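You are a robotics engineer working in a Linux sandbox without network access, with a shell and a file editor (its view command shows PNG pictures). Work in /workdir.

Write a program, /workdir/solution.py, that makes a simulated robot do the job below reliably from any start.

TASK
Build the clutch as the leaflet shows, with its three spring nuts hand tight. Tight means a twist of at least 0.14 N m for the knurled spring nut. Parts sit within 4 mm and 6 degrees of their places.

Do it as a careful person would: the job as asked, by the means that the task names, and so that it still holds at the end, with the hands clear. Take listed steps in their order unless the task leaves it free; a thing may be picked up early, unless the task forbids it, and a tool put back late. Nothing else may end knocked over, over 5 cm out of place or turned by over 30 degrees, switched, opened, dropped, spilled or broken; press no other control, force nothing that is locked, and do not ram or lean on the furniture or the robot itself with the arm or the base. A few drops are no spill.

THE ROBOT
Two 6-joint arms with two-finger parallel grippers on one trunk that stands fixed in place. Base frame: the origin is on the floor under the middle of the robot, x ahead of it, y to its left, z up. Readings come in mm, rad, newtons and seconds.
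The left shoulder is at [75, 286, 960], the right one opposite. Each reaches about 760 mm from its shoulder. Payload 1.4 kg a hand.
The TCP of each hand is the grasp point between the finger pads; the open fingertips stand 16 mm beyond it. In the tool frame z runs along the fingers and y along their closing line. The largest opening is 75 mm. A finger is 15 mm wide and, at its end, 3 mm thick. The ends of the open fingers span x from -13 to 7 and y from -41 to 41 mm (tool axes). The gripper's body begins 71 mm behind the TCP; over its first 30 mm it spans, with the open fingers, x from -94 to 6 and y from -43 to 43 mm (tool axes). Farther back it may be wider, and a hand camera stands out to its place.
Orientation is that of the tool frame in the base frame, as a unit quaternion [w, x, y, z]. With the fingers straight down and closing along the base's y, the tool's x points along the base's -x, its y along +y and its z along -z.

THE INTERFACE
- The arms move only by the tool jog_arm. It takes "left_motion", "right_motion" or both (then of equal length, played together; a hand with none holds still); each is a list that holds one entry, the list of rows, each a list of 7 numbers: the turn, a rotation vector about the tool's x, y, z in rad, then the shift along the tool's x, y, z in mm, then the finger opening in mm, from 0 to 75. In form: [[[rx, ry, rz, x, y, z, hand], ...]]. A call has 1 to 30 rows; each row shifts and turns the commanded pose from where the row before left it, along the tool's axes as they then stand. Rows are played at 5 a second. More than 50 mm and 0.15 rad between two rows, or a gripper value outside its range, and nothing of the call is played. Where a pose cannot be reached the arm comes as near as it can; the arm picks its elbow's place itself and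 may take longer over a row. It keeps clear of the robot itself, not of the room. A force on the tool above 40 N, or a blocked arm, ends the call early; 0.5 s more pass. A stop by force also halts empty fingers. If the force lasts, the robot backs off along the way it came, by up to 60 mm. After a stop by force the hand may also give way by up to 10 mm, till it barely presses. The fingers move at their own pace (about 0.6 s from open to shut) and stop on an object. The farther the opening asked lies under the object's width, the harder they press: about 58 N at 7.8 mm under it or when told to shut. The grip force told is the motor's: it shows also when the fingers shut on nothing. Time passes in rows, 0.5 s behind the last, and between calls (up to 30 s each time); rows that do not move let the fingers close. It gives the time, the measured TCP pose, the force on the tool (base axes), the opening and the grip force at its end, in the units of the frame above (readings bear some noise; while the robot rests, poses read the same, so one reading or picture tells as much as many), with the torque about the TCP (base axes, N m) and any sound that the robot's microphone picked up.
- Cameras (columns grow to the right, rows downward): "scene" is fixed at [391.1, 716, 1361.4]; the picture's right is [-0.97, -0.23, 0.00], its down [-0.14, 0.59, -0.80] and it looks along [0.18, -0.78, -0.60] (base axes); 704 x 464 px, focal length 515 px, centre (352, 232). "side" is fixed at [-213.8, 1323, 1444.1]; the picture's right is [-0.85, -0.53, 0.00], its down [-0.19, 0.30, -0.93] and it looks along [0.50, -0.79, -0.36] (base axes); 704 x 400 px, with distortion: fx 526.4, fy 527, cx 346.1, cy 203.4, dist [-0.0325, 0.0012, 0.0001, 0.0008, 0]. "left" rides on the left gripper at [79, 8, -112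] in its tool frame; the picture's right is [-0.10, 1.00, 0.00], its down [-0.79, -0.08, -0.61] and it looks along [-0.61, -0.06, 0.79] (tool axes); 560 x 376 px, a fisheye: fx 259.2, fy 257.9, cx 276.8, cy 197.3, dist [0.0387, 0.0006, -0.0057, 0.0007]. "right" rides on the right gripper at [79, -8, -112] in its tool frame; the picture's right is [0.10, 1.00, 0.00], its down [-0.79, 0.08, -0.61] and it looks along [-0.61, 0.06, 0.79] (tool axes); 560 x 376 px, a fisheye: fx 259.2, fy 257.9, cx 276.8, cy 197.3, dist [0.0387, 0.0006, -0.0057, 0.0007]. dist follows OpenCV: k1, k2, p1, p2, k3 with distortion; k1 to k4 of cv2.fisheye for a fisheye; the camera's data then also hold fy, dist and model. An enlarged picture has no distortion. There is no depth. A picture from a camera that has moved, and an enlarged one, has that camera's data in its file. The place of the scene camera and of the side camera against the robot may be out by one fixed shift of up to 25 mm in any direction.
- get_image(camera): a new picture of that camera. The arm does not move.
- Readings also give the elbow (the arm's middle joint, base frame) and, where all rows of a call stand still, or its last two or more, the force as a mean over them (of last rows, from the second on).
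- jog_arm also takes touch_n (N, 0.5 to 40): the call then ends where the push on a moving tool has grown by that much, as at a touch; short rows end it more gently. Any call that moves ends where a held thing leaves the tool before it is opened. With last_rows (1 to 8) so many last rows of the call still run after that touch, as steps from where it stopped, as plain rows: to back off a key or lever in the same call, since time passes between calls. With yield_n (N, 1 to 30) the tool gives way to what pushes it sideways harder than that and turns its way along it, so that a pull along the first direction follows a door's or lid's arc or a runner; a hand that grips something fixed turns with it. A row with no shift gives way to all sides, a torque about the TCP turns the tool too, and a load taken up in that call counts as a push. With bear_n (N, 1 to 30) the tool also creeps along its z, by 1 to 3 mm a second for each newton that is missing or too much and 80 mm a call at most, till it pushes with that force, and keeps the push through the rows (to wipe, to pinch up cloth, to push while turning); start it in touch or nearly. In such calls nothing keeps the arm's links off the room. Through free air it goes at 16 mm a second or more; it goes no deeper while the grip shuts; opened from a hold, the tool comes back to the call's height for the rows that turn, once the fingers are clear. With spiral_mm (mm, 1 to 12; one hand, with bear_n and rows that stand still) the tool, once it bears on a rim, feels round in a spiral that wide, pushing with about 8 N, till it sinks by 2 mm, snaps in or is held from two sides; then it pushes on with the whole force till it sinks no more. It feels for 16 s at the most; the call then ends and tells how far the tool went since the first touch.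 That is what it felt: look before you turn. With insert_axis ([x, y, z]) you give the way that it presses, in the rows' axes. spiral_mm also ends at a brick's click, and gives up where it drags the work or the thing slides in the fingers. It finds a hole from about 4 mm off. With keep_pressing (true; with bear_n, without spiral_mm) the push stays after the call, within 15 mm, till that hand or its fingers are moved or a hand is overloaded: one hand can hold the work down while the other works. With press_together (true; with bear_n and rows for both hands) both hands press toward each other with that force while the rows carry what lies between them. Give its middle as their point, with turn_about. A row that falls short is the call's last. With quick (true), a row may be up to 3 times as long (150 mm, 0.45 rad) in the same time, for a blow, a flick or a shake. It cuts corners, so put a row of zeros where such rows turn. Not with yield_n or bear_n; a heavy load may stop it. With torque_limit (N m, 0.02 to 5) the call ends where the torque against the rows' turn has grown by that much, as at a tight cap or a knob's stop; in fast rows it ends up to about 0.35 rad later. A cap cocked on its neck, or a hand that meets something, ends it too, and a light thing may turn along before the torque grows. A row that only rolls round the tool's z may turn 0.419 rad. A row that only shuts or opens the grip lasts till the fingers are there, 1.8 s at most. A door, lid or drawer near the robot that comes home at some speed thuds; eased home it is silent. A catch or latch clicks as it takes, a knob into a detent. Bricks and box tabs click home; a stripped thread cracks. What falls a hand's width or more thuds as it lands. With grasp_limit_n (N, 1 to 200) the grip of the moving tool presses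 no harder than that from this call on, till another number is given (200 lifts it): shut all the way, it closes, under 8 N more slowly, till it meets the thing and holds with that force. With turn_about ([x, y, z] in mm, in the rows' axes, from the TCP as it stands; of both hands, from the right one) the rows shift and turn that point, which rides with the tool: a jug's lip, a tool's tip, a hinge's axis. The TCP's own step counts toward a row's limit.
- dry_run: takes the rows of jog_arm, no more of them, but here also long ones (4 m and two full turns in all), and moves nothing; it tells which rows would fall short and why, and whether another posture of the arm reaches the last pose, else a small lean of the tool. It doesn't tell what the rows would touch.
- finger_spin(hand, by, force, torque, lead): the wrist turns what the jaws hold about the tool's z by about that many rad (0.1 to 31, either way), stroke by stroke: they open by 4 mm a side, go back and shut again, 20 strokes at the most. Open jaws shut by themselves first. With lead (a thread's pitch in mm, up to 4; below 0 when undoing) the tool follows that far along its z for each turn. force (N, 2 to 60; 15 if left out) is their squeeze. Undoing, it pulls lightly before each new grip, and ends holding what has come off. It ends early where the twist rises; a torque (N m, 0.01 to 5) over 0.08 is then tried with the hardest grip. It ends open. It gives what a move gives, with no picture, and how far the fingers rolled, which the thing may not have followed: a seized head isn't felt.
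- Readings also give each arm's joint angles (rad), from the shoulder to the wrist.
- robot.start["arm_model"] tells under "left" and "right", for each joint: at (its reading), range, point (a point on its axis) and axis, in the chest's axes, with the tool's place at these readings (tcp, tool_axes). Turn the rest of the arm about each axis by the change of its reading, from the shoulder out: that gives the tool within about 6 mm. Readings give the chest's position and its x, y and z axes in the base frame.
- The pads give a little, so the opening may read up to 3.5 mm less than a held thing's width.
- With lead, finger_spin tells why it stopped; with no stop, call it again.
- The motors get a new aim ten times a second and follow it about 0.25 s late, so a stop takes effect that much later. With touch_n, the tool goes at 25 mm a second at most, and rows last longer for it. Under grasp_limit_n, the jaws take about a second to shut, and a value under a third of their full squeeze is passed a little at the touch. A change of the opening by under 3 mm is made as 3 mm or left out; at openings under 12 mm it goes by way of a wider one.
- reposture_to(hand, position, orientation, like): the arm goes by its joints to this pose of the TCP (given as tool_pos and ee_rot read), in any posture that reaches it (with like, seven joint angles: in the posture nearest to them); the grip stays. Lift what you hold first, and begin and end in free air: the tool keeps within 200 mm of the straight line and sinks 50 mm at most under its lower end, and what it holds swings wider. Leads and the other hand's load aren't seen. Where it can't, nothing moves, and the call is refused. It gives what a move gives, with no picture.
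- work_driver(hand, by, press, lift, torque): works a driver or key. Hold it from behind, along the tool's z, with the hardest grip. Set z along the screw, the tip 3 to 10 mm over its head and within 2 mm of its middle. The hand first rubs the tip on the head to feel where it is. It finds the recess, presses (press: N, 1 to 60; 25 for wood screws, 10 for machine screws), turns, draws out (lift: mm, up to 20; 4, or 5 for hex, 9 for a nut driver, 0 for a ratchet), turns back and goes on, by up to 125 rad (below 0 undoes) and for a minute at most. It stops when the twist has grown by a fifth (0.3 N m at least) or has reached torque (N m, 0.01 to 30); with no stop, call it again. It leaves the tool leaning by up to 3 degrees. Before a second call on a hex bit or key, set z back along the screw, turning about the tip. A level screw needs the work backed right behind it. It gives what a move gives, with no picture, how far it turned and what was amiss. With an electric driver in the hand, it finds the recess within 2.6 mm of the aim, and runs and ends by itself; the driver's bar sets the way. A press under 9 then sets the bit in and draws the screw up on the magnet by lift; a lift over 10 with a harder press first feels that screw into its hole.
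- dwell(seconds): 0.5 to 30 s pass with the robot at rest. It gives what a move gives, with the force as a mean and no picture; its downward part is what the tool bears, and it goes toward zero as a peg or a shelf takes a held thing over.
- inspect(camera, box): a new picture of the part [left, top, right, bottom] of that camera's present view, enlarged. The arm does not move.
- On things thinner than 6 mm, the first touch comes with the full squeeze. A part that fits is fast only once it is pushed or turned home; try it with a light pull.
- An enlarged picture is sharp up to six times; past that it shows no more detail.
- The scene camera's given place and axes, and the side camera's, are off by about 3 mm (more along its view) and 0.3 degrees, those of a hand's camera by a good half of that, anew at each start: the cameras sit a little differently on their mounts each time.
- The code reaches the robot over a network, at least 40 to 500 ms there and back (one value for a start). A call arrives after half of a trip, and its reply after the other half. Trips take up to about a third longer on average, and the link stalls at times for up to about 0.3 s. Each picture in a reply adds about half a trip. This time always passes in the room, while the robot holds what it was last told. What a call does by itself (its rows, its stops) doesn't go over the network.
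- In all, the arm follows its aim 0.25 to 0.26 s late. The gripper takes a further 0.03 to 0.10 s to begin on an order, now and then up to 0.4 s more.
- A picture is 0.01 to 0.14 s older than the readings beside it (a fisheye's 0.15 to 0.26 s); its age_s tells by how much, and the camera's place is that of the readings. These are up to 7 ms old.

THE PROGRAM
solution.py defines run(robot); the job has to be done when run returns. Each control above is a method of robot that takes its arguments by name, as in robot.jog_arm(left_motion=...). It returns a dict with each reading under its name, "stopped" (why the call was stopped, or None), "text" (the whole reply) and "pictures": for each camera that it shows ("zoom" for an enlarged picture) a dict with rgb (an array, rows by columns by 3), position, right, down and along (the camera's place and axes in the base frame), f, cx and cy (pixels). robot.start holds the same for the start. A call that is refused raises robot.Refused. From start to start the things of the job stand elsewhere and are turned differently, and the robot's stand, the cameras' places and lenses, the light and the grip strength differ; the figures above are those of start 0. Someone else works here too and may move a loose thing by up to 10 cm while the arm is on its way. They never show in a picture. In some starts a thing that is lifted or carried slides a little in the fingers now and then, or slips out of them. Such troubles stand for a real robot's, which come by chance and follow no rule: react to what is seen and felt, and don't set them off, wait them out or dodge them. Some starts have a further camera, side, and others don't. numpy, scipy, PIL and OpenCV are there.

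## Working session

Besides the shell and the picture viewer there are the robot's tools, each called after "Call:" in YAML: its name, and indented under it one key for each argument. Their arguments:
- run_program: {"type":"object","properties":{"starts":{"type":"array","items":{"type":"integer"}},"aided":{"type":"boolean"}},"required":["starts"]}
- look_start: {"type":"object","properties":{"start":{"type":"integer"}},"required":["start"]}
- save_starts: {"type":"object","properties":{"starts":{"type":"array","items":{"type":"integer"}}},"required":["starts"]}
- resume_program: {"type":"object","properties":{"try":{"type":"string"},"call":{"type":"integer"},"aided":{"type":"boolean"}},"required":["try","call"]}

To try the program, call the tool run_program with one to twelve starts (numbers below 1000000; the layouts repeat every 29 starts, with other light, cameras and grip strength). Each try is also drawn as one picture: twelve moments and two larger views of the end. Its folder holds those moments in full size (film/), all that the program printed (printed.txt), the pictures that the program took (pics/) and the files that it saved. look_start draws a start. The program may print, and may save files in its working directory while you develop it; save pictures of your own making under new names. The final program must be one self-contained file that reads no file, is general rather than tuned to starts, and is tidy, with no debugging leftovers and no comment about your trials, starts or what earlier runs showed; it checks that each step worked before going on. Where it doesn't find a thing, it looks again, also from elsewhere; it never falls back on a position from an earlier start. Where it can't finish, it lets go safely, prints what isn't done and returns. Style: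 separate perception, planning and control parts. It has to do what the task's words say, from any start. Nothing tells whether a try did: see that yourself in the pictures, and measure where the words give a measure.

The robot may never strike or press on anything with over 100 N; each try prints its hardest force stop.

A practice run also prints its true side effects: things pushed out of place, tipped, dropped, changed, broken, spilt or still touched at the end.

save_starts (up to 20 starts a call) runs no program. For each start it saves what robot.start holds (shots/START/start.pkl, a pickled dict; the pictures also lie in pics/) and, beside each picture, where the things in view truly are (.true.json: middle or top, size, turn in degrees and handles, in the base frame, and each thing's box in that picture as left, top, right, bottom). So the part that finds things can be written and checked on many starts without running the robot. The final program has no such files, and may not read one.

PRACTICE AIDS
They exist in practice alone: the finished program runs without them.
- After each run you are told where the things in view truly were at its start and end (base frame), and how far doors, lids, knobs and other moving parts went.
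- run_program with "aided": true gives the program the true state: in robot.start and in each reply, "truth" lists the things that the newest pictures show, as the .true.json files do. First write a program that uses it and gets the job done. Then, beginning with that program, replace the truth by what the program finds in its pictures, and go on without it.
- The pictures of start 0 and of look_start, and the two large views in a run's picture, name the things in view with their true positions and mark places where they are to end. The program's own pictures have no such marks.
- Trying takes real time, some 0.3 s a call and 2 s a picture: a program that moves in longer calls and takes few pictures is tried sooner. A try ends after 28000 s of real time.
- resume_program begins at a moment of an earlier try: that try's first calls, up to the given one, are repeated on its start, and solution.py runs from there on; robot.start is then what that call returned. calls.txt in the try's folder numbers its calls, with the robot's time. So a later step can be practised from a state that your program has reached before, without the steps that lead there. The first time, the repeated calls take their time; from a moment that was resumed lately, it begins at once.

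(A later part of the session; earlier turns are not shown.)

```bash
cd /workdir; d=$(ls -d runs/* | tail -1); echo $d; grep -v "^left_\|^chest\|elbow\|joint angles\|_ee_rot" $d/log.txt | cut -c1-250
```

```text
runs/008_start2
basket scene 0.73 1028 innov [ -8.23 -10.28 -10.63] [ 0.4  -0.19 -0.34] now [558.  -1. 740.] tilt 0.0 yaw -74.2
basket right 0.72 982 innov [-3.83 -4.88 -5.45] [-1.56  1.36  0.23] now [558.  -1. 740.] tilt 0.0 yaw -74.2
basket right 0.73 949 innov [ 1.16 -1.2  -0.2 ] [ 0.19  0.08 -0.24] now [558.  -1. 740.] tilt 0.0 yaw -74.2
basket right 0.70 1001 innov [1.5  0.96 1.15] [ 0.17 -0.17 -0.35] now [558.  -1. 740.] tilt 0.0 yaw -74.2
basket right 0.73 937 innov [ 0.91 -0.91  0.21] [ 0.   -0.03 -0.19] now [558.  -1. 740.] tilt 0.0 yaw -74.2
(0, 0, -4) read-cmd [-0.89  1.05  3.79] [-0.02 -0.33 -0.03] true-read [ 0.23 -0.28 -0.04] [ 0.01  0.01 -0.  ] [-0.8  0.2  0.2]
(0, 0, 4) read-cmd [-1.59  0.45 -0.01] [-0.11 -0.19 -0.09] true-read [ 0.13 -0.34 -0.46] [ 0.   -0.01 -0.02] [ 0.1 -1.   0. ]
(0, 0, 4) read-cmd [-1.09  0.65 -1.41] [-0.11 -0.19 -0.03] true-read [ 0.08 -0.36 -0.3 ] [-0.   -0.02 -0.05] [-1.2 -1.  -0.6]
(0, 0, -4) read-cmd [-1.49  0.35 -0.01] [-0.11 -0.19 -0.09] true-read [-0.13 -0.21 -0.28] [ 0.01  0.   -0.02] [ 0.4  0.7 -0.2]
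(3, 0, 0) read-cmd [-1.89  0.15  2.29] [ 0.01 -0.32 -0.04] true-read [-0.22  0.13 -0.16] [ 0.01 -0.03  0.02] [-1.2 -0.6  0. ]
(-3, 0, 0) read-cmd [-1.19 -0.45 -1.11] [-0.2   0.03  0.07] true-read [ 0.2  -0.67 -0.3 ] [-0.    0.02 -0.07] [ 0.7  0.9 -0.3]
(-3, 0, 0) read-cmd [-1.79 -1.55 -3.01] [-0.29  0.17  0.07] true-read [ 0.61 -1.09 -0.34] [-0.02  0.   -0.11] [ 1.4  1.8 -0.1]
(3, 0, 0) read-cmd [-2.19 -0.45  0.69] [-0.08 -0.17  0.07] true-read [ 0.48 -0.77 -0.04] [-0.01  0.02 -0.06] [-1.4 -0.5 -0.3]
(0, 3, 0) read-cmd [-1.59 -1.75  1.39] [-0.05 -0.28 -0.03] true-read [ 0.93 -1.84  0.08] [ 0.    0.01 -0.17] [-0.6 -1.5 -0.2]
(0, -3, 0) read-cmd [-0.89 -0.15  1.39] [-0.02 -0.27 -0.04] true-read [ 0.32 -0.33 -0.09] [-0.01  0.   -0.05] [0.9 0.3 0.5]
(0, -3, 0) read-cmd [-2.39 -0.55 -2.81] [-0.32  0.23 -0.06] true-read [ 0.04 -0.03 -0.06] [-0.01 -0.01  0.02] [0.7 1.  0.2]
(0, 3, 0) read-cmd [-1.29 -1.35 -0.31] [-0.11 -0.05  0.12] true-read [ 0.6  -1.22 -0.16] [-0.    0.04 -0.11] [-1.  -1.6  0. ]
(0, 0, 20) read-cmd [-1.99 -0.95 -4.01] [-0.26  0.19  0.12] true-read [ 0.95 -1.83 -0.2 ] [-0.01  0.   -0.19] [-0.3 -0.6 -0.6]
(0, 0, -20) read-cmd [0.41 0.25 4.99] [ 0.21 -0.59  0.12] true-read [ 0.6  -1.21  0.14] [-0.   -0.04 -0.12] [-0.1 -0.5  1.4]
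(0, 20, 0) read-cmd [ 0.51 -0.15  3.09] [ 0.2  -0.5   0.19] true-read [ 1.04 -2.05 -0.22] [ 0.03  0.04 -0.2 ] [-0.8 -0.3  0.9]
(0, -20, 0) read-cmd [-0.49  0.25 -3.21] [-0.29  0.11 -0.09] true-read [ 0.05 -0.08 -0.34] [-0.02  0.01 -0.04] [ 1.   2.3 -0.5]
basket right 0.63 988 innov [-0.13  0.24  0.1 ] [-0.05  0.02  0.18] now [558.  -1. 740.] tilt 0.0 yaw -74.2
basket right 0.66 987 innov [-0.22  1.77 -0.18] [ 0.16 -0.01  0.18] now [558.  -1. 740.] tilt 0.0 yaw -74.2
basket right 0.61 727 innov [-1.53 -0.4   0.18] [-0.01  0.18 -0.09] now [558.  -1. 740.] tilt 0.0 yaw -74.2
clock: 60.5
right_tool_pos: [425.1, -1.2, 778.9]
right_wrist_force: [0.5, -0.2, -0.1]
right_wrist_torque: [0.01, -0.01, 0.03]
right_finger_gap: 0.0
right_grasp_force: 43.5
right joints allow a turn about the tool's z of: [1.92, -2.269]
stopped in row 2 (right hand): the force on the tool changed by as much as was asked; the commanded pose now lies on the row's line, as far along as the tool got
False [424.06  -0.63 781.39] [ 0.5 -0.2 -0.1]
rest [423.38  -1.31 780.27] [ 0.2  0.9 -0.4]
push [423.5   -2.31 779.68] [2.7 1.8 0.1]
push [423.87  -0.72 780.03] [0.4 0.5 0.1]
push [424.45  -0.03 780.06] [ 0.7 -1.1  1.3]
up [422.43  -1.24 798.49] [-1.4 -0.7 -2.9]
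clock: 71.8
right_tool_pos: [425.0, -1.3, 764.2]
right_wrist_force: [0.4, -0.3, 0.2]
right_wrist_torque: [-0.03, 0.01, -0.01]
right_finger_gap: 0.0
right_grasp_force: 43.8
right joints allow a turn about the tool's z of: [1.92, -2.269]
True [424.    -0.69 766.8 ] [ 0.4 -0.3  0.2]
rest [423.89  -0.48 766.98] [ 0.3  0.1 -1.3]
push [423.52  -0.96 764.48] [ 0.1 -0.8 -0.6]
push [422.87  -1.27 761.88] [-0.6  0.1  0.8]
push [423.95  -0.48 761.92] [-0.4  0.7 -0.1]
up [422.13  -2.   781.95] [-1.8 -1.5 -3.5]
basket right 0.70 982 innov [ 0.98 -0.86  0.11] [ 0.03 -0.01 -0.15] now [558.  -1. 740.] tilt 0.0 yaw -74.2
```

```bash
cd /workdir && ls && wc -l src/*.py dev.py && cat src/a_geom.py src/b_shapes.py
```

```text
__pycache__
dev.py
dev0.py
kin.py
mont.py
pics
runs
shots
solution.py
src
start0
t1.py
t2.py
t3.py
t4.py
t5.py
tmp
tr.py
vis0.py
   98 src/a_geom.py
  256 src/b_shapes.py
  207 src/c_vision.py
  178 src/d_arm.py
  130 src/e_control.py
   45 dev.py
  914 total
import itertools

import cv2
import numpy as np
from scipy.spatial.transform import Rotation

# ======================================================================================
# GEOMETRY: poses are 4 x 4 matrices, lengths are mm, angles are rad unless named deg
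# ======================================================================================
UP = np.array([0.0, 0.0, 1.0])
rad, deg = np.radians, np.degrees


def unit(v):
    v = np.asarray(v, float)
    return v / np.maximum(np.linalg.norm(v, axis=-1, keepdims=True), 1e-12)


def norm(v):
    return float(np.linalg.norm(v))


def rot(vector):
    return cv2.Rodrigues(np.asarray(vector, float).reshape(3, 1).copy())[0]


def rotvec(R):
    return Rotation.from_matrix(R).as_rotvec()


def rot_z(angle):
    return rot([0.0, 0.0, angle])


def frame(p=(0.0, 0.0, 0.0), R=None):
    T = np.eye(4)
    T[:3, 3] = p
    if R is not None:
        T[:3, :3] = R
    return T


def inv(T):
    return frame(-T[:3, :3].T @ T[:3, 3], T[:3, :3].T)


def apply(T, points):
    return np.asarray(points, float) @ T[:3, :3].T + T[:3, 3]


def shifted(T, d):
    return frame(T[:3, 3] + d, T[:3, :3])


def turned(T, vector, pivot=None):
    """T turned by a rotation vector of the parent frame about a point (its origin by default)."""
    pivot = T[:3, 3] if pivot is None else np.asarray(pivot, float)
    R = rot(vector)
    return frame(pivot + R @ (T[:3, 3] - pivot), R @ T[:3, :3])


def nudged(T, step):
    """T shifted by step[:3] and turned by step[3:] about its origin, along the parent's axes."""
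    return frame(T[:3, 3] + step[:3], rot(step[3:]) @ T[:3, :3])


def offset(A, B):
    """The step that nudges B into A."""
    return np.r_[A[:3, 3] - B[:3, 3], rotvec(A[:3, :3] @ B[:3, :3].T)]


def wrap(angle, period=2 * np.pi):
    return (angle + period / 2) % period - period / 2


def yaw_of(T):
    return float(np.arctan2(T[1, 0] - T[0, 1], T[0, 0] + T[1, 1]))


def angle_between(a, b):
    return float(np.arctan2(norm(np.cross(a, b)), np.dot(a, b)))


def tilt_of(T):
    return angle_between(T[:3, 2], UP)


def swing(a, b):
    """The shortest rotation vector that takes direction a to direction b."""
    return unit(np.cross(a, b)) * angle_between(a, b)


def heading(angle):
    return np.array([np.cos(angle), np.sin(angle), 0.0])


def skew(v):
    return np.array([[0, -v[2], v[1]], [v[2], 0, -v[0]], [-v[1], v[0], 0.0]])
from a_geom import *


# ======================================================================================
# PART MODELS: edges to look for and solids that hide them; z is up from the underside
# ======================================================================================
TABLE_Z = 740.0
TRAY_Z = TABLE_Z + 9.0
RAIL_Z = TABLE_Z + 18.0
FLOOR, HUB_TOP, WALL_TOP, BOSS_TOP, STUD_TOP = 42.0, 63.7, 65.7, 55.2, 91.5
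STUD_CIRCLE = 24.0
STUD_ANGLES = rad(np.array([90.0, 210.0, 330.0]))


def polar(r, a, z=0.0):
    return np.array([r * np.cos(a), r * np.sin(a), z])


STUDS = np.array([polar(STUD_CIRCLE, a) for a in STUD_ANGLES])


class Shape:
    """Crease edges (point, tangent, two face normals), upright cylinders and tube-shaped solids."""

    def __init__(self, name, height, radius):
        self.name, self.height, self.radius = name, height, radius
        self.creases = np.zeros((0, 4, 3))
        self.coarse = np.zeros(0, bool)
        self.cylinders, self.solids = [], []

    def crease(self, points, tangent, first, second, coarse=True):
        rows = np.stack([np.broadcast_to(v, points.shape) for v in (points, tangent, first, second)], 1)
        self.creases = np.vstack([self.creases, rows])
        self.coarse = np.r_[self.coarse, np.full(len(rows), coarse)]

    def line(self, a, b, first, second, n, coarse=True):
        a, b = np.asarray(a, float), np.asarray(b, float)
        self.crease(a + (b - a) * ((np.arange(n) + 0.5) / n)[:, None], unit(b - a), first, second, coarse)

    def arc(self, r, z, outward, upward, n, span=(0.0, 2 * np.pi), centre=(0.0, 0.0, 0.0)):
        a = span[0] + (span[1] - span[0]) * (np.arange(n) + 0.5) / n
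        radial = np.c_[np.cos(a), np.sin(a), 0 * a]
        self.crease(radial * r + z * UP + centre, np.cross(UP, radial), radial * outward, UP * upward)

    def teeth(self, count, radii, widths, phase, z, outward):
        pitch = 2 * np.pi / count
        outline = [(radii[0], -widths[0] / 2), (radii[1], -widths[1] / 2), (radii[1], widths[1] / 2),
                   (radii[0], widths[0] / 2), (radii[0], 1 - widths[0] / 2)]
        for i in range(count):
            corners = [polar(r, phase + (i + part) * pitch, z) for r, part in outline]
            for a, b in zip(corners, corners[1:]):
                self.line(a, b, outward * np.cross(unit(b - a), UP), UP, 1, coarse=False)

    def cylinder(self, r, z0, z1, n, centre=(0.0, 0.0, 0.0)):
        self.cylinders.append((np.asarray(centre), r, z0 + (z1 - z0) * (np.arange(n) + 0.5) / n))

    def solid(self, r0, r1, z0, z1, centre=(0.0, 0.0, 0.0), keep=None):
        self.solids.append((np.asarray(centre), r0, r1, z0, z1, keep))

    def edges(self, eye):
        """Points, tangents and the coarse flag of the edges that face an eye in the shape's frame."""
        toward = unit(eye - self.creases[:, 0])
        facing = np.einsum("nk,nfk->nf", toward, self.creases[:, 2:]).max(1) > 0.08
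        points, tangents, coarse = [self.creases[facing, 0]], [self.creases[facing, 1]], [self.coarse[facing]]
        for centre, r, heights in self.cylinders:
            away = (eye - centre)[:2]
            if norm(away) > 1.5 * r:
                for side in (-1, 1):
                    a = np.arctan2(away[1], away[0]) + side * np.arccos(r / norm(away))
                    points.append(centre + polar(r, a) + heights[:, None] * UP)
                    tangents.append(np.tile(UP, (len(heights), 1)))
                    coarse.append(np.ones(len(heights), bool))
        return np.vstack(points), np.vstack(tangents), np.concatenate(coarse)

    def contains(self, points, margin=0.0):
        """Which points lie in the solids, grown by a margin."""
        inside = np.zeros(points.shape[:-1], bool)
        near = (points[..., 2] > -margin) & (points[..., 2] < self.height + margin)
        near &= np.hypot(points[..., 0], points[..., 1]) < self.radius + margin
        points = points[near]
        hit = np.zeros(len(points), bool)
        for centre, r0, r1, z0, z1, keep in self.solids:
            r = np.hypot(points[:, 0] - centre[0], points[:, 1] - centre[1])
            k = (points[:, 2] > z0 - margin) & (points[:, 2] < z1 + margin) & (r < r1 + margin)
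            if r0:
                k &= r > r0 - margin
            if keep:
                k[k] = keep(points[k], margin)
            hit |= k
        inside[near] = hit
        return inside

    def hides(self, points, eye):
        """Which points (in the shape's frame) it hides from an eye."""
        rays = unit(eye - points)
        middle = np.array([0.0, 0.0, self.height / 2]) - points
        along = (middle * rays).sum(1)
        half = self.radius ** 2 + self.height ** 2 / 4 - (middle * middle).sum(1) + along ** 2
        crossing = np.flatnonzero((half > 0) & (along + np.sqrt(np.abs(half)) > 1))
        hidden = np.zeros(len(points), bool)
        if len(crossing):
            half, along = np.sqrt(half[crossing]), along[crossing]
            first, last = np.maximum(along - half, 0.7), along + half
            steps = np.linspace(0, 1, 70 if self.radius > 30 else 30) ** 1.4
            t = first[:, None] + (last - first)[:, None] * steps
            hidden[crossing] = self.contains(points[crossing, None] + rays[crossing, None] * t[..., None], -0.25).any(1)
        return hidden


def on_sector(count, half_width, wanted):
    """A test for points within (or outside) evenly spaced radial strips."""
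    def keep(points, margin):
        aside = np.abs(wrap(np.arctan2(points[:, 1], points[:, 0]), 2 * np.pi / count)) * 60.0
        return aside < half_width + margin if wanted else aside > half_width - margin
    return keep


def basket_shape():
    s = Shape("clutch basket", STUD_TOP, 114.0)
    for i in range(4):
        R = rot_z(i * np.pi / 2)
        s.line(R @ [80, -78, 13], R @ [80, 78, 13], R[:, 0], UP, 36)
    s.teeth(54, (67.17, 71.8), (0.6, 0.4), rad(1.667), 35.8, 1)
    slot = 7.755 / 60
    for i in range(8):
        span = (i * np.pi / 4 + slot, (i + 1) * np.pi / 4 - slot)
        s.arc(62.35, WALL_TOP, 1, 1, 12, span)
        s.arc(58.58, WALL_TOP, -1, 1, 12, span)
        for a, side in zip(span, (-1, 1)):
            face = side * np.cross(UP, heading(a))
            s.line(polar(62.35, a, FLOOR), polar(62.35, a, WALL_TOP), heading(a), face, 8)
            s.line(polar(58.58, a, FLOOR), polar(58.58, a, WALL_TOP), -heading(a), face, 8)
            s.line(polar(58.58, a, WALL_TOP), polar(62.35, a, WALL_TOP), face, UP, 2)
    s.teeth(30, (39.86, 41.25), (0.7, 0.29), 0.0, HUB_TOP, 1)
    s.arc(36.5, HUB_TOP, -1, 1, 70)
    s.arc(36.5, FLOOR, -1, 1, 50)
    s.arc(8.95, BOSS_TOP, 1, 1, 24)
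    s.arc(4.31, BOSS_TOP, -1, 1, 16)
    s.arc(8.95, FLOOR, 1, 1, 24)
    s.cylinder(8.95, FLOOR, BOSS_TOP, 5)
    for stud in STUDS * 1.004:
        s.cylinder(2.7, FLOOR, 79.0, 12, stud)
        s.cylinder(3.0, 79.0, STUD_TOP - 1, 8, stud)
        s.arc(2.1, STUD_TOP, 1, 1, 8, centre=stud)
        s.solid(0, 2.9, FLOOR, STUD_TOP - 0.3, stud)
    s.solid(0, 114, 0, 13, keep=lambda p, margin: np.abs(p[:, :2]).max(1) < 80 + margin)
    s.solid(0, 69.5, 27, 35.8)
    s.solid(0, 62.35, 13, FLOOR)
    s.solid(58.58, 62.35, FLOOR, WALL_TOP, keep=on_sector(8, 7.755, False))
    s.solid(36.5, 40.2, FLOOR, HUB_TOP)
    s.solid(4.31, 8.95, FLOOR, BOSS_TOP)
    return s


def friction_shape():
    s = Shape("friction plate", 3.0, 62.0)
    s.arc(42.4, 2.5, -1, 1, 60)
    tab = np.arcsin(6.23 / 56)
    for i in range(8):
        R = rot_z(i * np.pi / 4)
        s.arc(56.0, 2.5, 1, 1, 8, (i * np.pi / 4 + tab, (i + 1) * np.pi / 4 - tab))
        s.line(R @ [61.45, -6.23, 2.5], R @ [61.45, 6.23, 2.5], R[:, 0], UP, 4)
        for side in (-1, 1):
            s.line(R @ [56, side * 6.23, 2.5], R @ [61.45, side * 6.23, 2.5], side * R[:, 1], UP, 3)
    for i in range(24):
        a = (i + 0.5) * np.pi / 12
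        s.arc(54.95, 3.0, 0, 1, 2, (a - 0.111, a + 0.111))
        for side in (-1, 1):
            s.line(polar(43.5, a + side * 0.111, 3), polar(55, a + side * 0.111, 3), UP, UP, 3)
    s.solid(42.4, 56, 0, 2.7)
    s.solid(55, 61.5, 0, 2.7, keep=on_sector(8, 6.23, True))
    return s


def steel_shape():
    s = Shape("steel plate", 2.0, 56.0)
    s.arc(56.0, 2.0, 1, 1, 120)
    s.teeth(30, (42.78, 41.2), (0.71, 0.37), rad(6.0), 2.0, -1)
    s.coarse[:] = True
    s.solid(42.8, 56, 0, 2)
    return s


PLATE_TOP, KNOB_TOP, KNOB_CORNER = 14.0, 25.0, 7.55


def pressure_shape():
    s = Shape("pressure plate", KNOB_TOP, 56.0)
    s.arc(56.0, PLATE_TOP, 1, 1, 100)
    s.arc(55.9, 0.0, 1, -1, 70)
    s.cylinder(56.0, 0.0, PLATE_TOP, 4)
    for hole in STUDS:
        s.arc(11.13, PLATE_TOP, -1, 1, 30, centre=hole)
        s.arc(11.13, PLATE_TOP - 3, -1, -1, 20, centre=hole)
    for i in range(6):
        a, b = rad(30 + 60 * i), rad(90 + 60 * i)
        face = heading((a + b) / 2)
        s.line(polar(KNOB_CORNER, a, KNOB_TOP), polar(KNOB_CORNER, b, KNOB_TOP), face, UP, 3)
        s.line(polar(KNOB_CORNER, a, PLATE_TOP), polar(KNOB_CORNER, b, PLATE_TOP), face, face, 3)
        s.line(polar(KNOB_CORNER, a, PLATE_TOP), polar(KNOB_CORNER, a, KNOB_TOP), face, heading(a - np.pi / 6), 3)
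    s.solid(0, 56, PLATE_TOP - 3, PLATE_TOP,
            keep=lambda p, margin: np.linalg.norm(p[:, None, :2] - STUDS[:, :2], axis=2).min(1) > 11.13 - margin)
    s.solid(43, 55.9, 0, PLATE_TOP - 3)
    s.solid(0, 6.5, PLATE_TOP, KNOB_TOP)
    return s


def lifter_shape():
    s = Shape("clutch lifter", 20.0, 8.0)
    s.arc(8.0, 19.2, 1, 1, 30)
    s.arc(7.2, 20.0, 1, 1, 30)
    s.arc(8.0, 12.7, 1, -1, 30)
    s.arc(3.74, 0.3, 1, -1, 20)
    s.cylinder(3.74, 0.5, 12.7, 10)
    s.cylinder(8.0, 12.7, 19.2, 6)
    s.solid(0, 3.74, 0, 12.7)
    s.solid(0, 8.0, 12.7, 19.4)
    return s


def cup_shape():
    s = Shape("spring cup", 21.5, 12.8)
    s.arc(12.8, 21.0, 1, 1, 44)
    s.arc(9.0, 21.5, -1, 1, 32)
    s.arc(10.4, 0.3, 1, -1, 36)
    s.arc(3.85, 1.5, -1, 1, 12)
    s.arc(3.85, 0.0, -1, -1, 12)
    s.cylinder(10.4, 0.5, 20.0, 12)
    s.solid(9.0, 10.4, 0, 21)
    s.solid(9.0, 12.8, 20.0, 21.3)
    s.solid(3.85, 10.4, 0, 1.5)
    return s


def spring_shape():
    s = Shape("clutch spring", 32.0, 8.0)
    for z, upward in ((31.0, 1), (1.0, -1)):
        s.arc(8.0, z, 1, upward, 36)
        s.arc(5.8, z, -1, upward, 20)
    s.cylinder(7.9, 1.0, 31.0, 18)
    s.solid(5.8, 7.9, 0.5, 31.5)
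    return s


def nut_shape():
    s = Shape("knurled spring nut", 12.0, 9.2)
    for z, upward in ((12.0, 1), (0.0, -1)):
        s.arc(9.1, z, 1, upward, 40)
        s.arc(3.15, z, -1, upward, 18)
    s.cylinder(9.2, 0.0, 12.0, 10)
    s.solid(3.15, 9.1, 0, 12)
    return s


BASKET, FRICTION, STEEL, PRESSURE = basket_shape(), friction_shape(), steel_shape(), pressure_shape()
LIFTER, CUP, SPRING, NUT = lifter_shape(), cup_shape(), spring_shape(), nut_shape()
```

```bash
cd /workdir && cat src/c_vision.py src/d_arm.py
```

```text
from b_shapes import *


# ======================================================================================
# PERCEPTION 1: cameras, and fitting a model's edges to a picture
# ======================================================================================
def sample(image, pixels):
    """Bilinear values of an image at an array of pixel coordinates."""
    grid = (pixels.reshape(pixels.shape[0], -1, 2) - 0.5).astype(np.float32)
    values = cv2.remap(image, grid, None, cv2.INTER_LINEAR, borderMode=cv2.BORDER_REPLICATE)
    return values.reshape(pixels.shape[:-1] + image.shape[2:])


class View:
    """A picture with its lens, the pose that was read for it and the pose that it is believed to have."""

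    def __init__(self, camera, picture):
        self.camera = camera
        self.rgb = picture["rgb"]
        self.size = np.array(self.rgb.shape[1::-1])
        axes = np.array([picture["right"], picture["down"], picture["along"]]).T
        self.read_pose = frame(picture["position"], Rotation.from_matrix(axes).as_matrix())
        self.pose = self.read_pose
        self.focal = np.array([picture["f"], picture.get("fy", picture["f"])])
        self.centre = np.array([picture["cx"], picture["cy"]])
        self.model, self.dist = picture.get("model"), picture.get("dist")
        self.blockers = []
        self.cache = {}

    @property
    def eye(self):
        return self.pose[:3, 3]

    def project(self, points, pose=None):
        q = apply(inv(self.pose if pose is None else pose), points)
        if self.model == "fisheye":
            r = np.maximum(np.hypot(q[..., 0], q[..., 1]), 1e-9)
            t = np.arctan2(r, q[..., 2])
            xy = q[..., :2] * (t * np.polyval(np.r_[self.dist[3::-1], 1], t * t) / r)[..., None]
        else:
            xy = q[..., :2] / np.maximum(q[..., 2:], 1e-3)
            if self.model:
                r2 = np.minimum((xy * xy).sum(-1, keepdims=True), 4.0)
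                xy = xy * (1 + r2 * (self.dist[0] + r2 * self.dist[1]))
        return xy * self.focal + self.centre

    def covers(self, pixels, border=3):
        return ((pixels > border) & (pixels < self.size - border)).all(-1)

    def scale_at(self, point):
        """Pixels per mm at a point."""
        return self.focal[0] / max(float((point - self.eye) @ self.pose[:3, 2]), 20.0)

    def gradients(self, blur):
        if blur not in self.cache:
            image = np.log(cv2.GaussianBlur(self.rgb.astype(np.float32), (0, 0), blur) + 25)
            self.cache[blur] = [cv2.Sobel(image, cv2.CV_32F, *order, scale=blur / 8) for order in ((1, 0), (0, 1))]
        return self.cache[blur]

    def orientations(self, spread):
        """Edge directions as doubled-angle vectors, evened out for contrast and then spread."""
        key = ("orientations", spread)
        if key not in self.cache:
            gx, gy = self.gradients(1.5)
            xx, yy, xy = (gx * gx).sum(2), (gy * gy).sum(2), (gx * gy).sum(2)
            level = cv2.GaussianBlur(np.sqrt(xx + yy), (0, 0), 4.5) + 0.015
            field = np.dstack([xx - yy, 2 * xy]) / (xx + yy + level ** 2)[..., None]
            self.cache[key] = cv2.GaussianBlur(field, (0, 0), spread)
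        return self.cache[key]

    def hidden(self, points, blockers=()):
        out = np.zeros(len(points), bool)
        for shape, pose in (*self.blockers, *blockers):
            back = inv(pose)
            out[~out] = shape.hides(apply(back, points[~out]), apply(back, self.eye))
        return out

    def outline(self, shape, pose, blockers=(), coarse_only=False):
        """The visible edge points of a shape with their tangents, in the shape's frame."""
        points, tangents, coarse = shape.edges(apply(inv(pose), self.eye))
        world = apply(pose, points)
        across = np.linalg.norm(np.cross(tangents @ pose[:3, :3].T, unit(world - self.eye)), axis=1)
        seen = self.covers(self.project(world)) & (across > 0.25) & (coarse | (not coarse_only))
        seen[seen] = ~self.hidden(world[seen], [(shape, pose), *blockers])
        return points[seen], tangents[seen]

    def trace(self, points, tangents, pose):
        """Pixels and image normals of edge points."""
        pixels = self.project(apply(pose, points))
        along = unit(self.project(apply(pose, points + 0.1 * tangents)) - pixels)
        return pixels, np.c_[-along[:, 1], along[:, 0]]

    def edge_candidates(self, pixels, normals, reach, blur):
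        """For each point the offsets and strengths of the four best edges along its normal."""
        step = max(1.0, 0.7 * blur)
        offsets = np.arange(-int(reach / step) - 1, int(reach / step) + 2) * step
        gx, gy = (sample(g, pixels[:, None] + normals[:, None] * offsets[:, None]) for g in self.gradients(blur))
        across = ((gx * normals[:, :1, None] + gy * normals[:, 1:, None]) ** 2).sum(2)
        agreement = across / ((gx * gx + gy * gy).sum(2) + 1e-9)
        e = np.sqrt(across)
        before, here, after = e[:, :-2], e[:, 1:-1], e[:, 2:]
        strength = ((here > before) & (here >= after)) * here ** 2 / (here ** 2 + 0.025 ** 2) * agreement[:, 1:-1] ** 4
        refined = offsets[1:-1] + step * np.clip(0.5 * (before - after) / np.minimum(before - 2 * here + after, -1e-9),
                                                 -0.5, 0.5)
        best = np.argsort(-strength, 1)[:, :4]
        return np.take_along_axis(refined, best, 1), np.take_along_axis(strength, best, 1)


class Fit:
    """A fitted pose, the share of its edges that were found, their count and the information that they give."""

    def __init__(self, pose, quality=0.0, count=0, information=np.zeros((6, 6)), surprise=0.0):
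        self.pose, self.quality, self.count = pose, quality, count
        self.information, self.surprise = information, surprise

    @property
    def score(self):
        return self.quality - 0.002 * self.surprise


def spread(shift, turn_deg, R=np.eye(3)):
    """A pose covariance from standard deviations along and about the axes R."""
    sigma = np.r_[np.broadcast_to(shift, 3), rad(np.broadcast_to(turn_deg, 3))]
    axes = np.kron(np.eye(2), R)
    return axes @ np.diag(sigma ** 2) @ axes.T


def lever(arm):
    """Maps a small motion about one point to the same motion about that point plus arm."""
    L = np.eye(6)
    L[:3, 3:] = -skew(arm)
    return L


def slide(view, shape, pose, reach_mm, blockers=()):
    """The pose shifted across the line of sight to where the shape's main edges match best."""
    points, tangents = view.outline(shape, pose, blockers, coarse_only=True)
    if len(points) < 12:
        return pose
    pixels, n = view.trace(points, tangents, pose)
    scale = view.scale_at(apply(pose, points.mean(0)))
    reach = int(min(reach_mm * scale, 260)) + 1
    cells = pixels.astype(int)
    low, high = cells.min(0), cells.max(0) + 1
    pattern = np.zeros((high[1] - low[1], high[0] - low[0], 2), np.float32)
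    np.add.at(pattern, tuple((cells - low).T[::-1]), np.c_[n[:, 0] ** 2 - n[:, 1] ** 2, 2 * n[:, 0] * n[:, 1]])
    field = cv2.copyMakeBorder(view.orientations(3.0), *[reach] * 4, cv2.BORDER_CONSTANT)
    match = cv2.matchTemplate(field[low[1]:high[1] + 2 * reach, low[0]:high[0] + 2 * reach], pattern, cv2.TM_CCORR)
    move = np.array(cv2.minMaxLoc(match)[3]) - reach
    return shifted(pose, view.pose[:3, :2] @ move / scale)


WIDE = ((20, 2.5, 8.0), (10, 1.5, 4.0), (6, 1.2, 2.2), (4, 1.2, 1.3))
NARROW = WIDE[1:]


def refine(views, shape, pose, prior, covariance, blockers=(), stages=NARROW):
    """Robust least squares on the distances from the shape's edges to the edges in one or more views."""
    stiffness = np.linalg.inv(covariance)
    for stage, (reach, blur, sigma) in enumerate(stages):
        if stage in (0, len(stages) - 1):
            outlines = [view.outline(shape, pose, blockers) for view in views]
        rows, offsets, strengths = [], [], []
        for view, (points, tangents) in zip(views, outlines):
            if len(points):
                pixels, normals = view.trace(points, tangents, pose)
                world = apply(pose, points)
                slope = np.stack([((view.project(world + 0.01 * e) - pixels) * normals).sum(1) for e in np.eye(3)], 1)
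                rows.append(100 * np.c_[slope, np.cross(world - pose[:3, 3], slope)])
                found = view.edge_candidates(pixels, normals, reach, blur)
                offsets.append(found[0])
                strengths.append(found[1])
        if sum(map(len, rows)) < 15:
            return Fit(pose)
        J, offsets, strengths = np.vstack(rows), np.vstack(offsets), np.vstack(strengths)
        step, to_prior = np.zeros(6), offset(prior, pose)
        for _ in range(10):
            miss = offsets - (J @ step)[:, None]
            pull = strengths * np.exp(-0.5 * (miss / sigma) ** 2)
            total = pull.sum(1)
            weight = total / (total + 0.15)
            information = (J.T * weight) @ J / (3 * sigma ** 2)
            gradient = J.T @ ((pull * miss).sum(1) / (total + 0.15)) / (3 * sigma ** 2)
            step += np.linalg.solve(information + stiffness, gradient + stiffness @ (to_prior - step))
        pose = nudged(pose, step)
    away = offset(pose, prior)
    return Fit(pose, float(weight.mean()), len(weight), information, float(away @ stiffness @ away))


def locate(view, shape, prior, covariance, blockers=(), guesses=None, good=1.0):
    """The best fit of a shape in a view, tried from its expected pose or from several guesses."""
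    reach = 3 * np.sqrt(np.linalg.eigvalsh(covariance[:3, :3])[-1])
    best = Fit(prior)
    for guess in guesses or [prior]:
        starts = [guess]
        slid = slide(view, shape, guess, reach, blockers)
        if norm(slid[:3, 3] - guess[:3, 3]) * view.scale_at(guess[:3, 3]) > 3:
            starts.insert(0, slid)
        for start, stages in itertools.product(starts, (NARROW, WIDE)):
            fit = refine([view], shape, start, prior, covariance, blockers, stages)
            if fit.score > best.score:
                best = fit
            if best.score > good:
                break
        if best.score > good:
            break
    return refine([view], shape, best.pose, prior, covariance, blockers, NARROW[1:]) if best.count else best
from c_vision import *


# ======================================================================================
# ARM MODEL: kinematics, the hand's body, and a filter that learns how the readings err
# ======================================================================================
MOVING_JOINTS = [0, 1, 3, 4, 5, 6]


class Kinematics:
    def __init__(self, model, chest):
        self.home = np.array(model["at"])[MOVING_JOINTS]
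        self.limits = np.array(model["range"])[MOVING_JOINTS].T
        self.points = apply(chest, np.array(model["point"])[MOVING_JOINTS])
        self.axes = unit(np.array(model["axis"])[MOVING_JOINTS]) @ chest[:3, :3].T
        self.tool = chest @ frame(model["tcp"], Rotation.from_matrix(np.array(model["tool_axes"]).T).as_matrix())
        self.base = self.points[0]

    def chain(self, q):
        """The tool's pose with each joint's axis and a point on it."""
        R, t = np.eye(3), np.zeros(3)
        axes, points = np.empty((6, 3)), np.empty((6, 3))
        for i in range(6):
            axes[i], points[i] = R @ self.axes[i], R @ self.points[i] + t
            R = R @ rot(self.axes[i] * (q[i] - self.home[i]))
            t = points[i] - R @ self.points[i]
        return frame(t, R) @ self.tool, axes, points

    def forward(self, q):
        return self.chain(q)[0]

    def jacobian(self, q):
        T, axes, points = self.chain(q)
        return T, np.vstack([np.cross(axes, T[:3, 3] - points).T, axes.T])

    def solve(self, target, seed=None):
        """Joint angles for a tool pose, or None where the arm does not reach."""
        q = np.array([0.0, 0.7, 1.2, 0.8, 1.57, 0.0]) if seed is None else np.array(seed, float)
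        weight = np.array([1, 1, 1, 200, 200, 200.0])
        for _ in range(30):
            T, J = self.jacobian(q)
            miss, J = weight * offset(target, T), J * weight[:, None]
            if norm(miss) < 0.02:
                return q
            step = np.linalg.solve(J.T @ J + 4 * np.eye(6), J.T @ miss)
            q = q + step * min(1.0, 0.5 / np.abs(step).max())
            q[2] = max(q[2], 0.2)
        return None

    def margin(self, q):
        """The angle left to the nearest joint stop or to the stretched elbow."""
        if q is None:
            return -1.0
        return float(min((q - self.limits[0]).min(), (self.limits[1] - q).min(), 0.5 * (q[2] - 0.35)))


class ArmErrors:
    """How an arm's true pose departs from its reading, as a function of a parameter vector."""

    JOINT, SAG, GAIN, BASE, TOOL, MOUNT, LOCAL = (slice(0, 6), slice(6, 12), slice(12, 18), slice(18, 24),
                                                  slice(24, 30), slice(30, 36), slice(36, 42))
    SIGMA = np.r_[rad([0.7, 0.8, 1.0, 3.5, 2.5, 3.0]), rad([0.01, 0.6, 0.6, 1.5, 1.0, 0.01]), rad([0.4] * 6),
                  [9, 7, 6], rad([0.4] * 3), [2.5] * 3, rad([0.2, 0.2, 0.5]),
                  [1.3, 1.3, 2.0], rad([0.15] * 3), [0.8] * 3, rad([0.15] * 3)]
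    TYPICAL = np.array([0.5, 0.6, 1.3, 0.7, 1.57, 0.0])

    def __init__(self, kinematics):
        self.kinematics = kinematics

    def tool(self, x, q, read):
        nominal, J = self.kinematics.jacobian(q)
        weight_arm = nominal[:3, :3] @ [-44.0, 0.0, -120.0]
        load = (J[2] + np.cross(J[3:].T, weight_arm)[:, 2]) / 300.0
        bent = self.kinematics.forward(q + x[self.JOINT] + x[self.SAG] * load + x[self.GAIN] * (q - self.TYPICAL))
        T = bent @ inv(nominal) @ read @ nudged(np.eye(4), x[self.TOOL])
        T = shifted(turned(T, x[self.BASE][3:], self.kinematics.base), x[self.BASE][:3])
        return nudged(T, x[self.LOCAL])

    def camera(self, x, q, read, read_camera):
        return self.tool(x, q, read) @ inv(read) @ read_camera @ nudged(np.eye(4), x[self.MOUNT])


class Calibration:
    """A Kalman filter over the errors of both arms and of the fixed cameras, and the basket's place."""

    FIXED_SIGMA = np.r_[[14.0] * 3, rad([0.35] * 3)]

    def __init__(self, kinematics):
        self.errors = {name: ArmErrors(k) for name, k in kinematics.items()}
        sigmas = {"left": ArmErrors.SIGMA, "right": ArmErrors.SIGMA, "scene": self.FIXED_SIGMA,
                  "side": self.FIXED_SIGMA, "basket": np.ones(3)}
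        ends = np.cumsum([len(s) for s in sigmas.values()])
        self.index = {name: np.arange(end - len(s), end) for (name, s), end in zip(sigmas.items(), ends)}
        self.x = np.zeros(ends[-1])
        self.P = np.diag(np.concatenate(list(sigmas.values())) ** 2)

    def tool(self, name, q, read):
        return self.errors[name].tool(self.x[self.index[name]], q, read)

    def camera(self, view, x=None):
        x = self.x[self.index[view.camera]] if x is None else x
        if view.camera in self.errors:
            return self.errors[view.camera].camera(x, view.q, view.read_tool, view.read_pose)
        return nudged(view.read_pose, x)

    def camera_jacobian(self, view, point):
        """How a point fixed to the camera moves and turns with each state."""
        index, pose = self.index[view.camera], self.camera(view)
        H = np.zeros((6, len(self.x)))
        for i, step in zip(index, np.eye(len(index)) * 1e-4):
            H[:, i] = offset(self.camera(view, self.x[index] + step), pose) * 1e4
        return lever(point - pose[:3, 3]) @ H

    def doubt(self, view, point):
        """The covariance that the camera's own uncertainty lends to a thing seen at a point."""
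        H = self.camera_jacobian(view, point)
        return H @ self.P @ H.T

    def travelled(self, name, distance):
        """The local part of an arm's error fades as the arm moves."""
        index = self.index[name][ArmErrors.LOCAL]
        kept = np.exp(-distance / 150.0)
        self.x[index] *= kept
        self.P[index] *= kept
        self.P[:, index] *= kept
        self.P[index, index] += (1 - kept ** 2) * ArmErrors.SIGMA[ArmErrors.LOCAL] ** 2

    @property
    def basket(self):
        x, y, yaw = self.x[self.index["basket"]]
        return frame([x, y, TABLE_Z], rot_z(yaw))

    def set_basket(self, pose, shift=10.0, turn_deg=4.0):
        index = self.index["basket"]
        self.x[index] = [pose[0, 3], pose[1, 3], yaw_of(pose)]
        self.P[index] = self.P[:, index] = 0.0
        self.loosen_basket(shift, turn_deg)

    def loosen_basket(self, shift, turn_deg):
        index = self.index["basket"]
        self.P[index, index] += np.array([shift, shift, rad(turn_deg)]) ** 2

    def basket_jacobian(self, view):
        H = -self.camera_jacobian(view, self.basket[:3, 3])
        H[[0, 1, 5], self.index["basket"]] = 1.0
        return H

    def basket_doubt(self, view):
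        H = self.basket_jacobian(view)
        return H @ self.P @ H.T

    def update(self, H, innovation, noise):
        gain = self.P @ H.T @ np.linalg.inv(H @ self.P @ H.T + noise)
        self.x += gain @ innovation
        self.P = self.P - gain @ H @ self.P
        self.P = (self.P + self.P.T) / 2

    def absorb(self, view, fit, expected, jacobian, slack):
        """Learn from a fit that should have had the expected pose; the view's pose follows."""
        relative = inv(view.pose) @ fit.pose
        noise = np.linalg.inv(fit.information + np.diag([1e-4] * 3 + [1.0] * 3)) + slack
        x, P = self.x.copy(), self.P.copy()
        for _ in range(2):
            H = jacobian()
            innovation = offset(self.camera(view) @ relative, expected()) + H @ (self.x - x)
            self.x, self.P = x.copy(), P.copy()
            self.update(H, innovation, noise)
        view.pose = self.camera(view)
        fit.pose = view.pose @ relative

    def see_basket(self, view, fit):
        self.absorb(view, fit, lambda: self.basket, lambda: self.basket_jacobian(view), spread(0.1, 0.05))

    def see_level(self, view, fit, height):
        """Learn from a thing that lies flat at a known height."""
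        level = frame([*fit.pose[:2, 3], height], rot_z(yaw_of(fit.pose)))
        self.absorb(view, fit, lambda: level, lambda: -self.camera_jacobian(view, level[:3, 3]),
                    spread([300, 300, 0.5], [0.15, 0.15, 300]))
```

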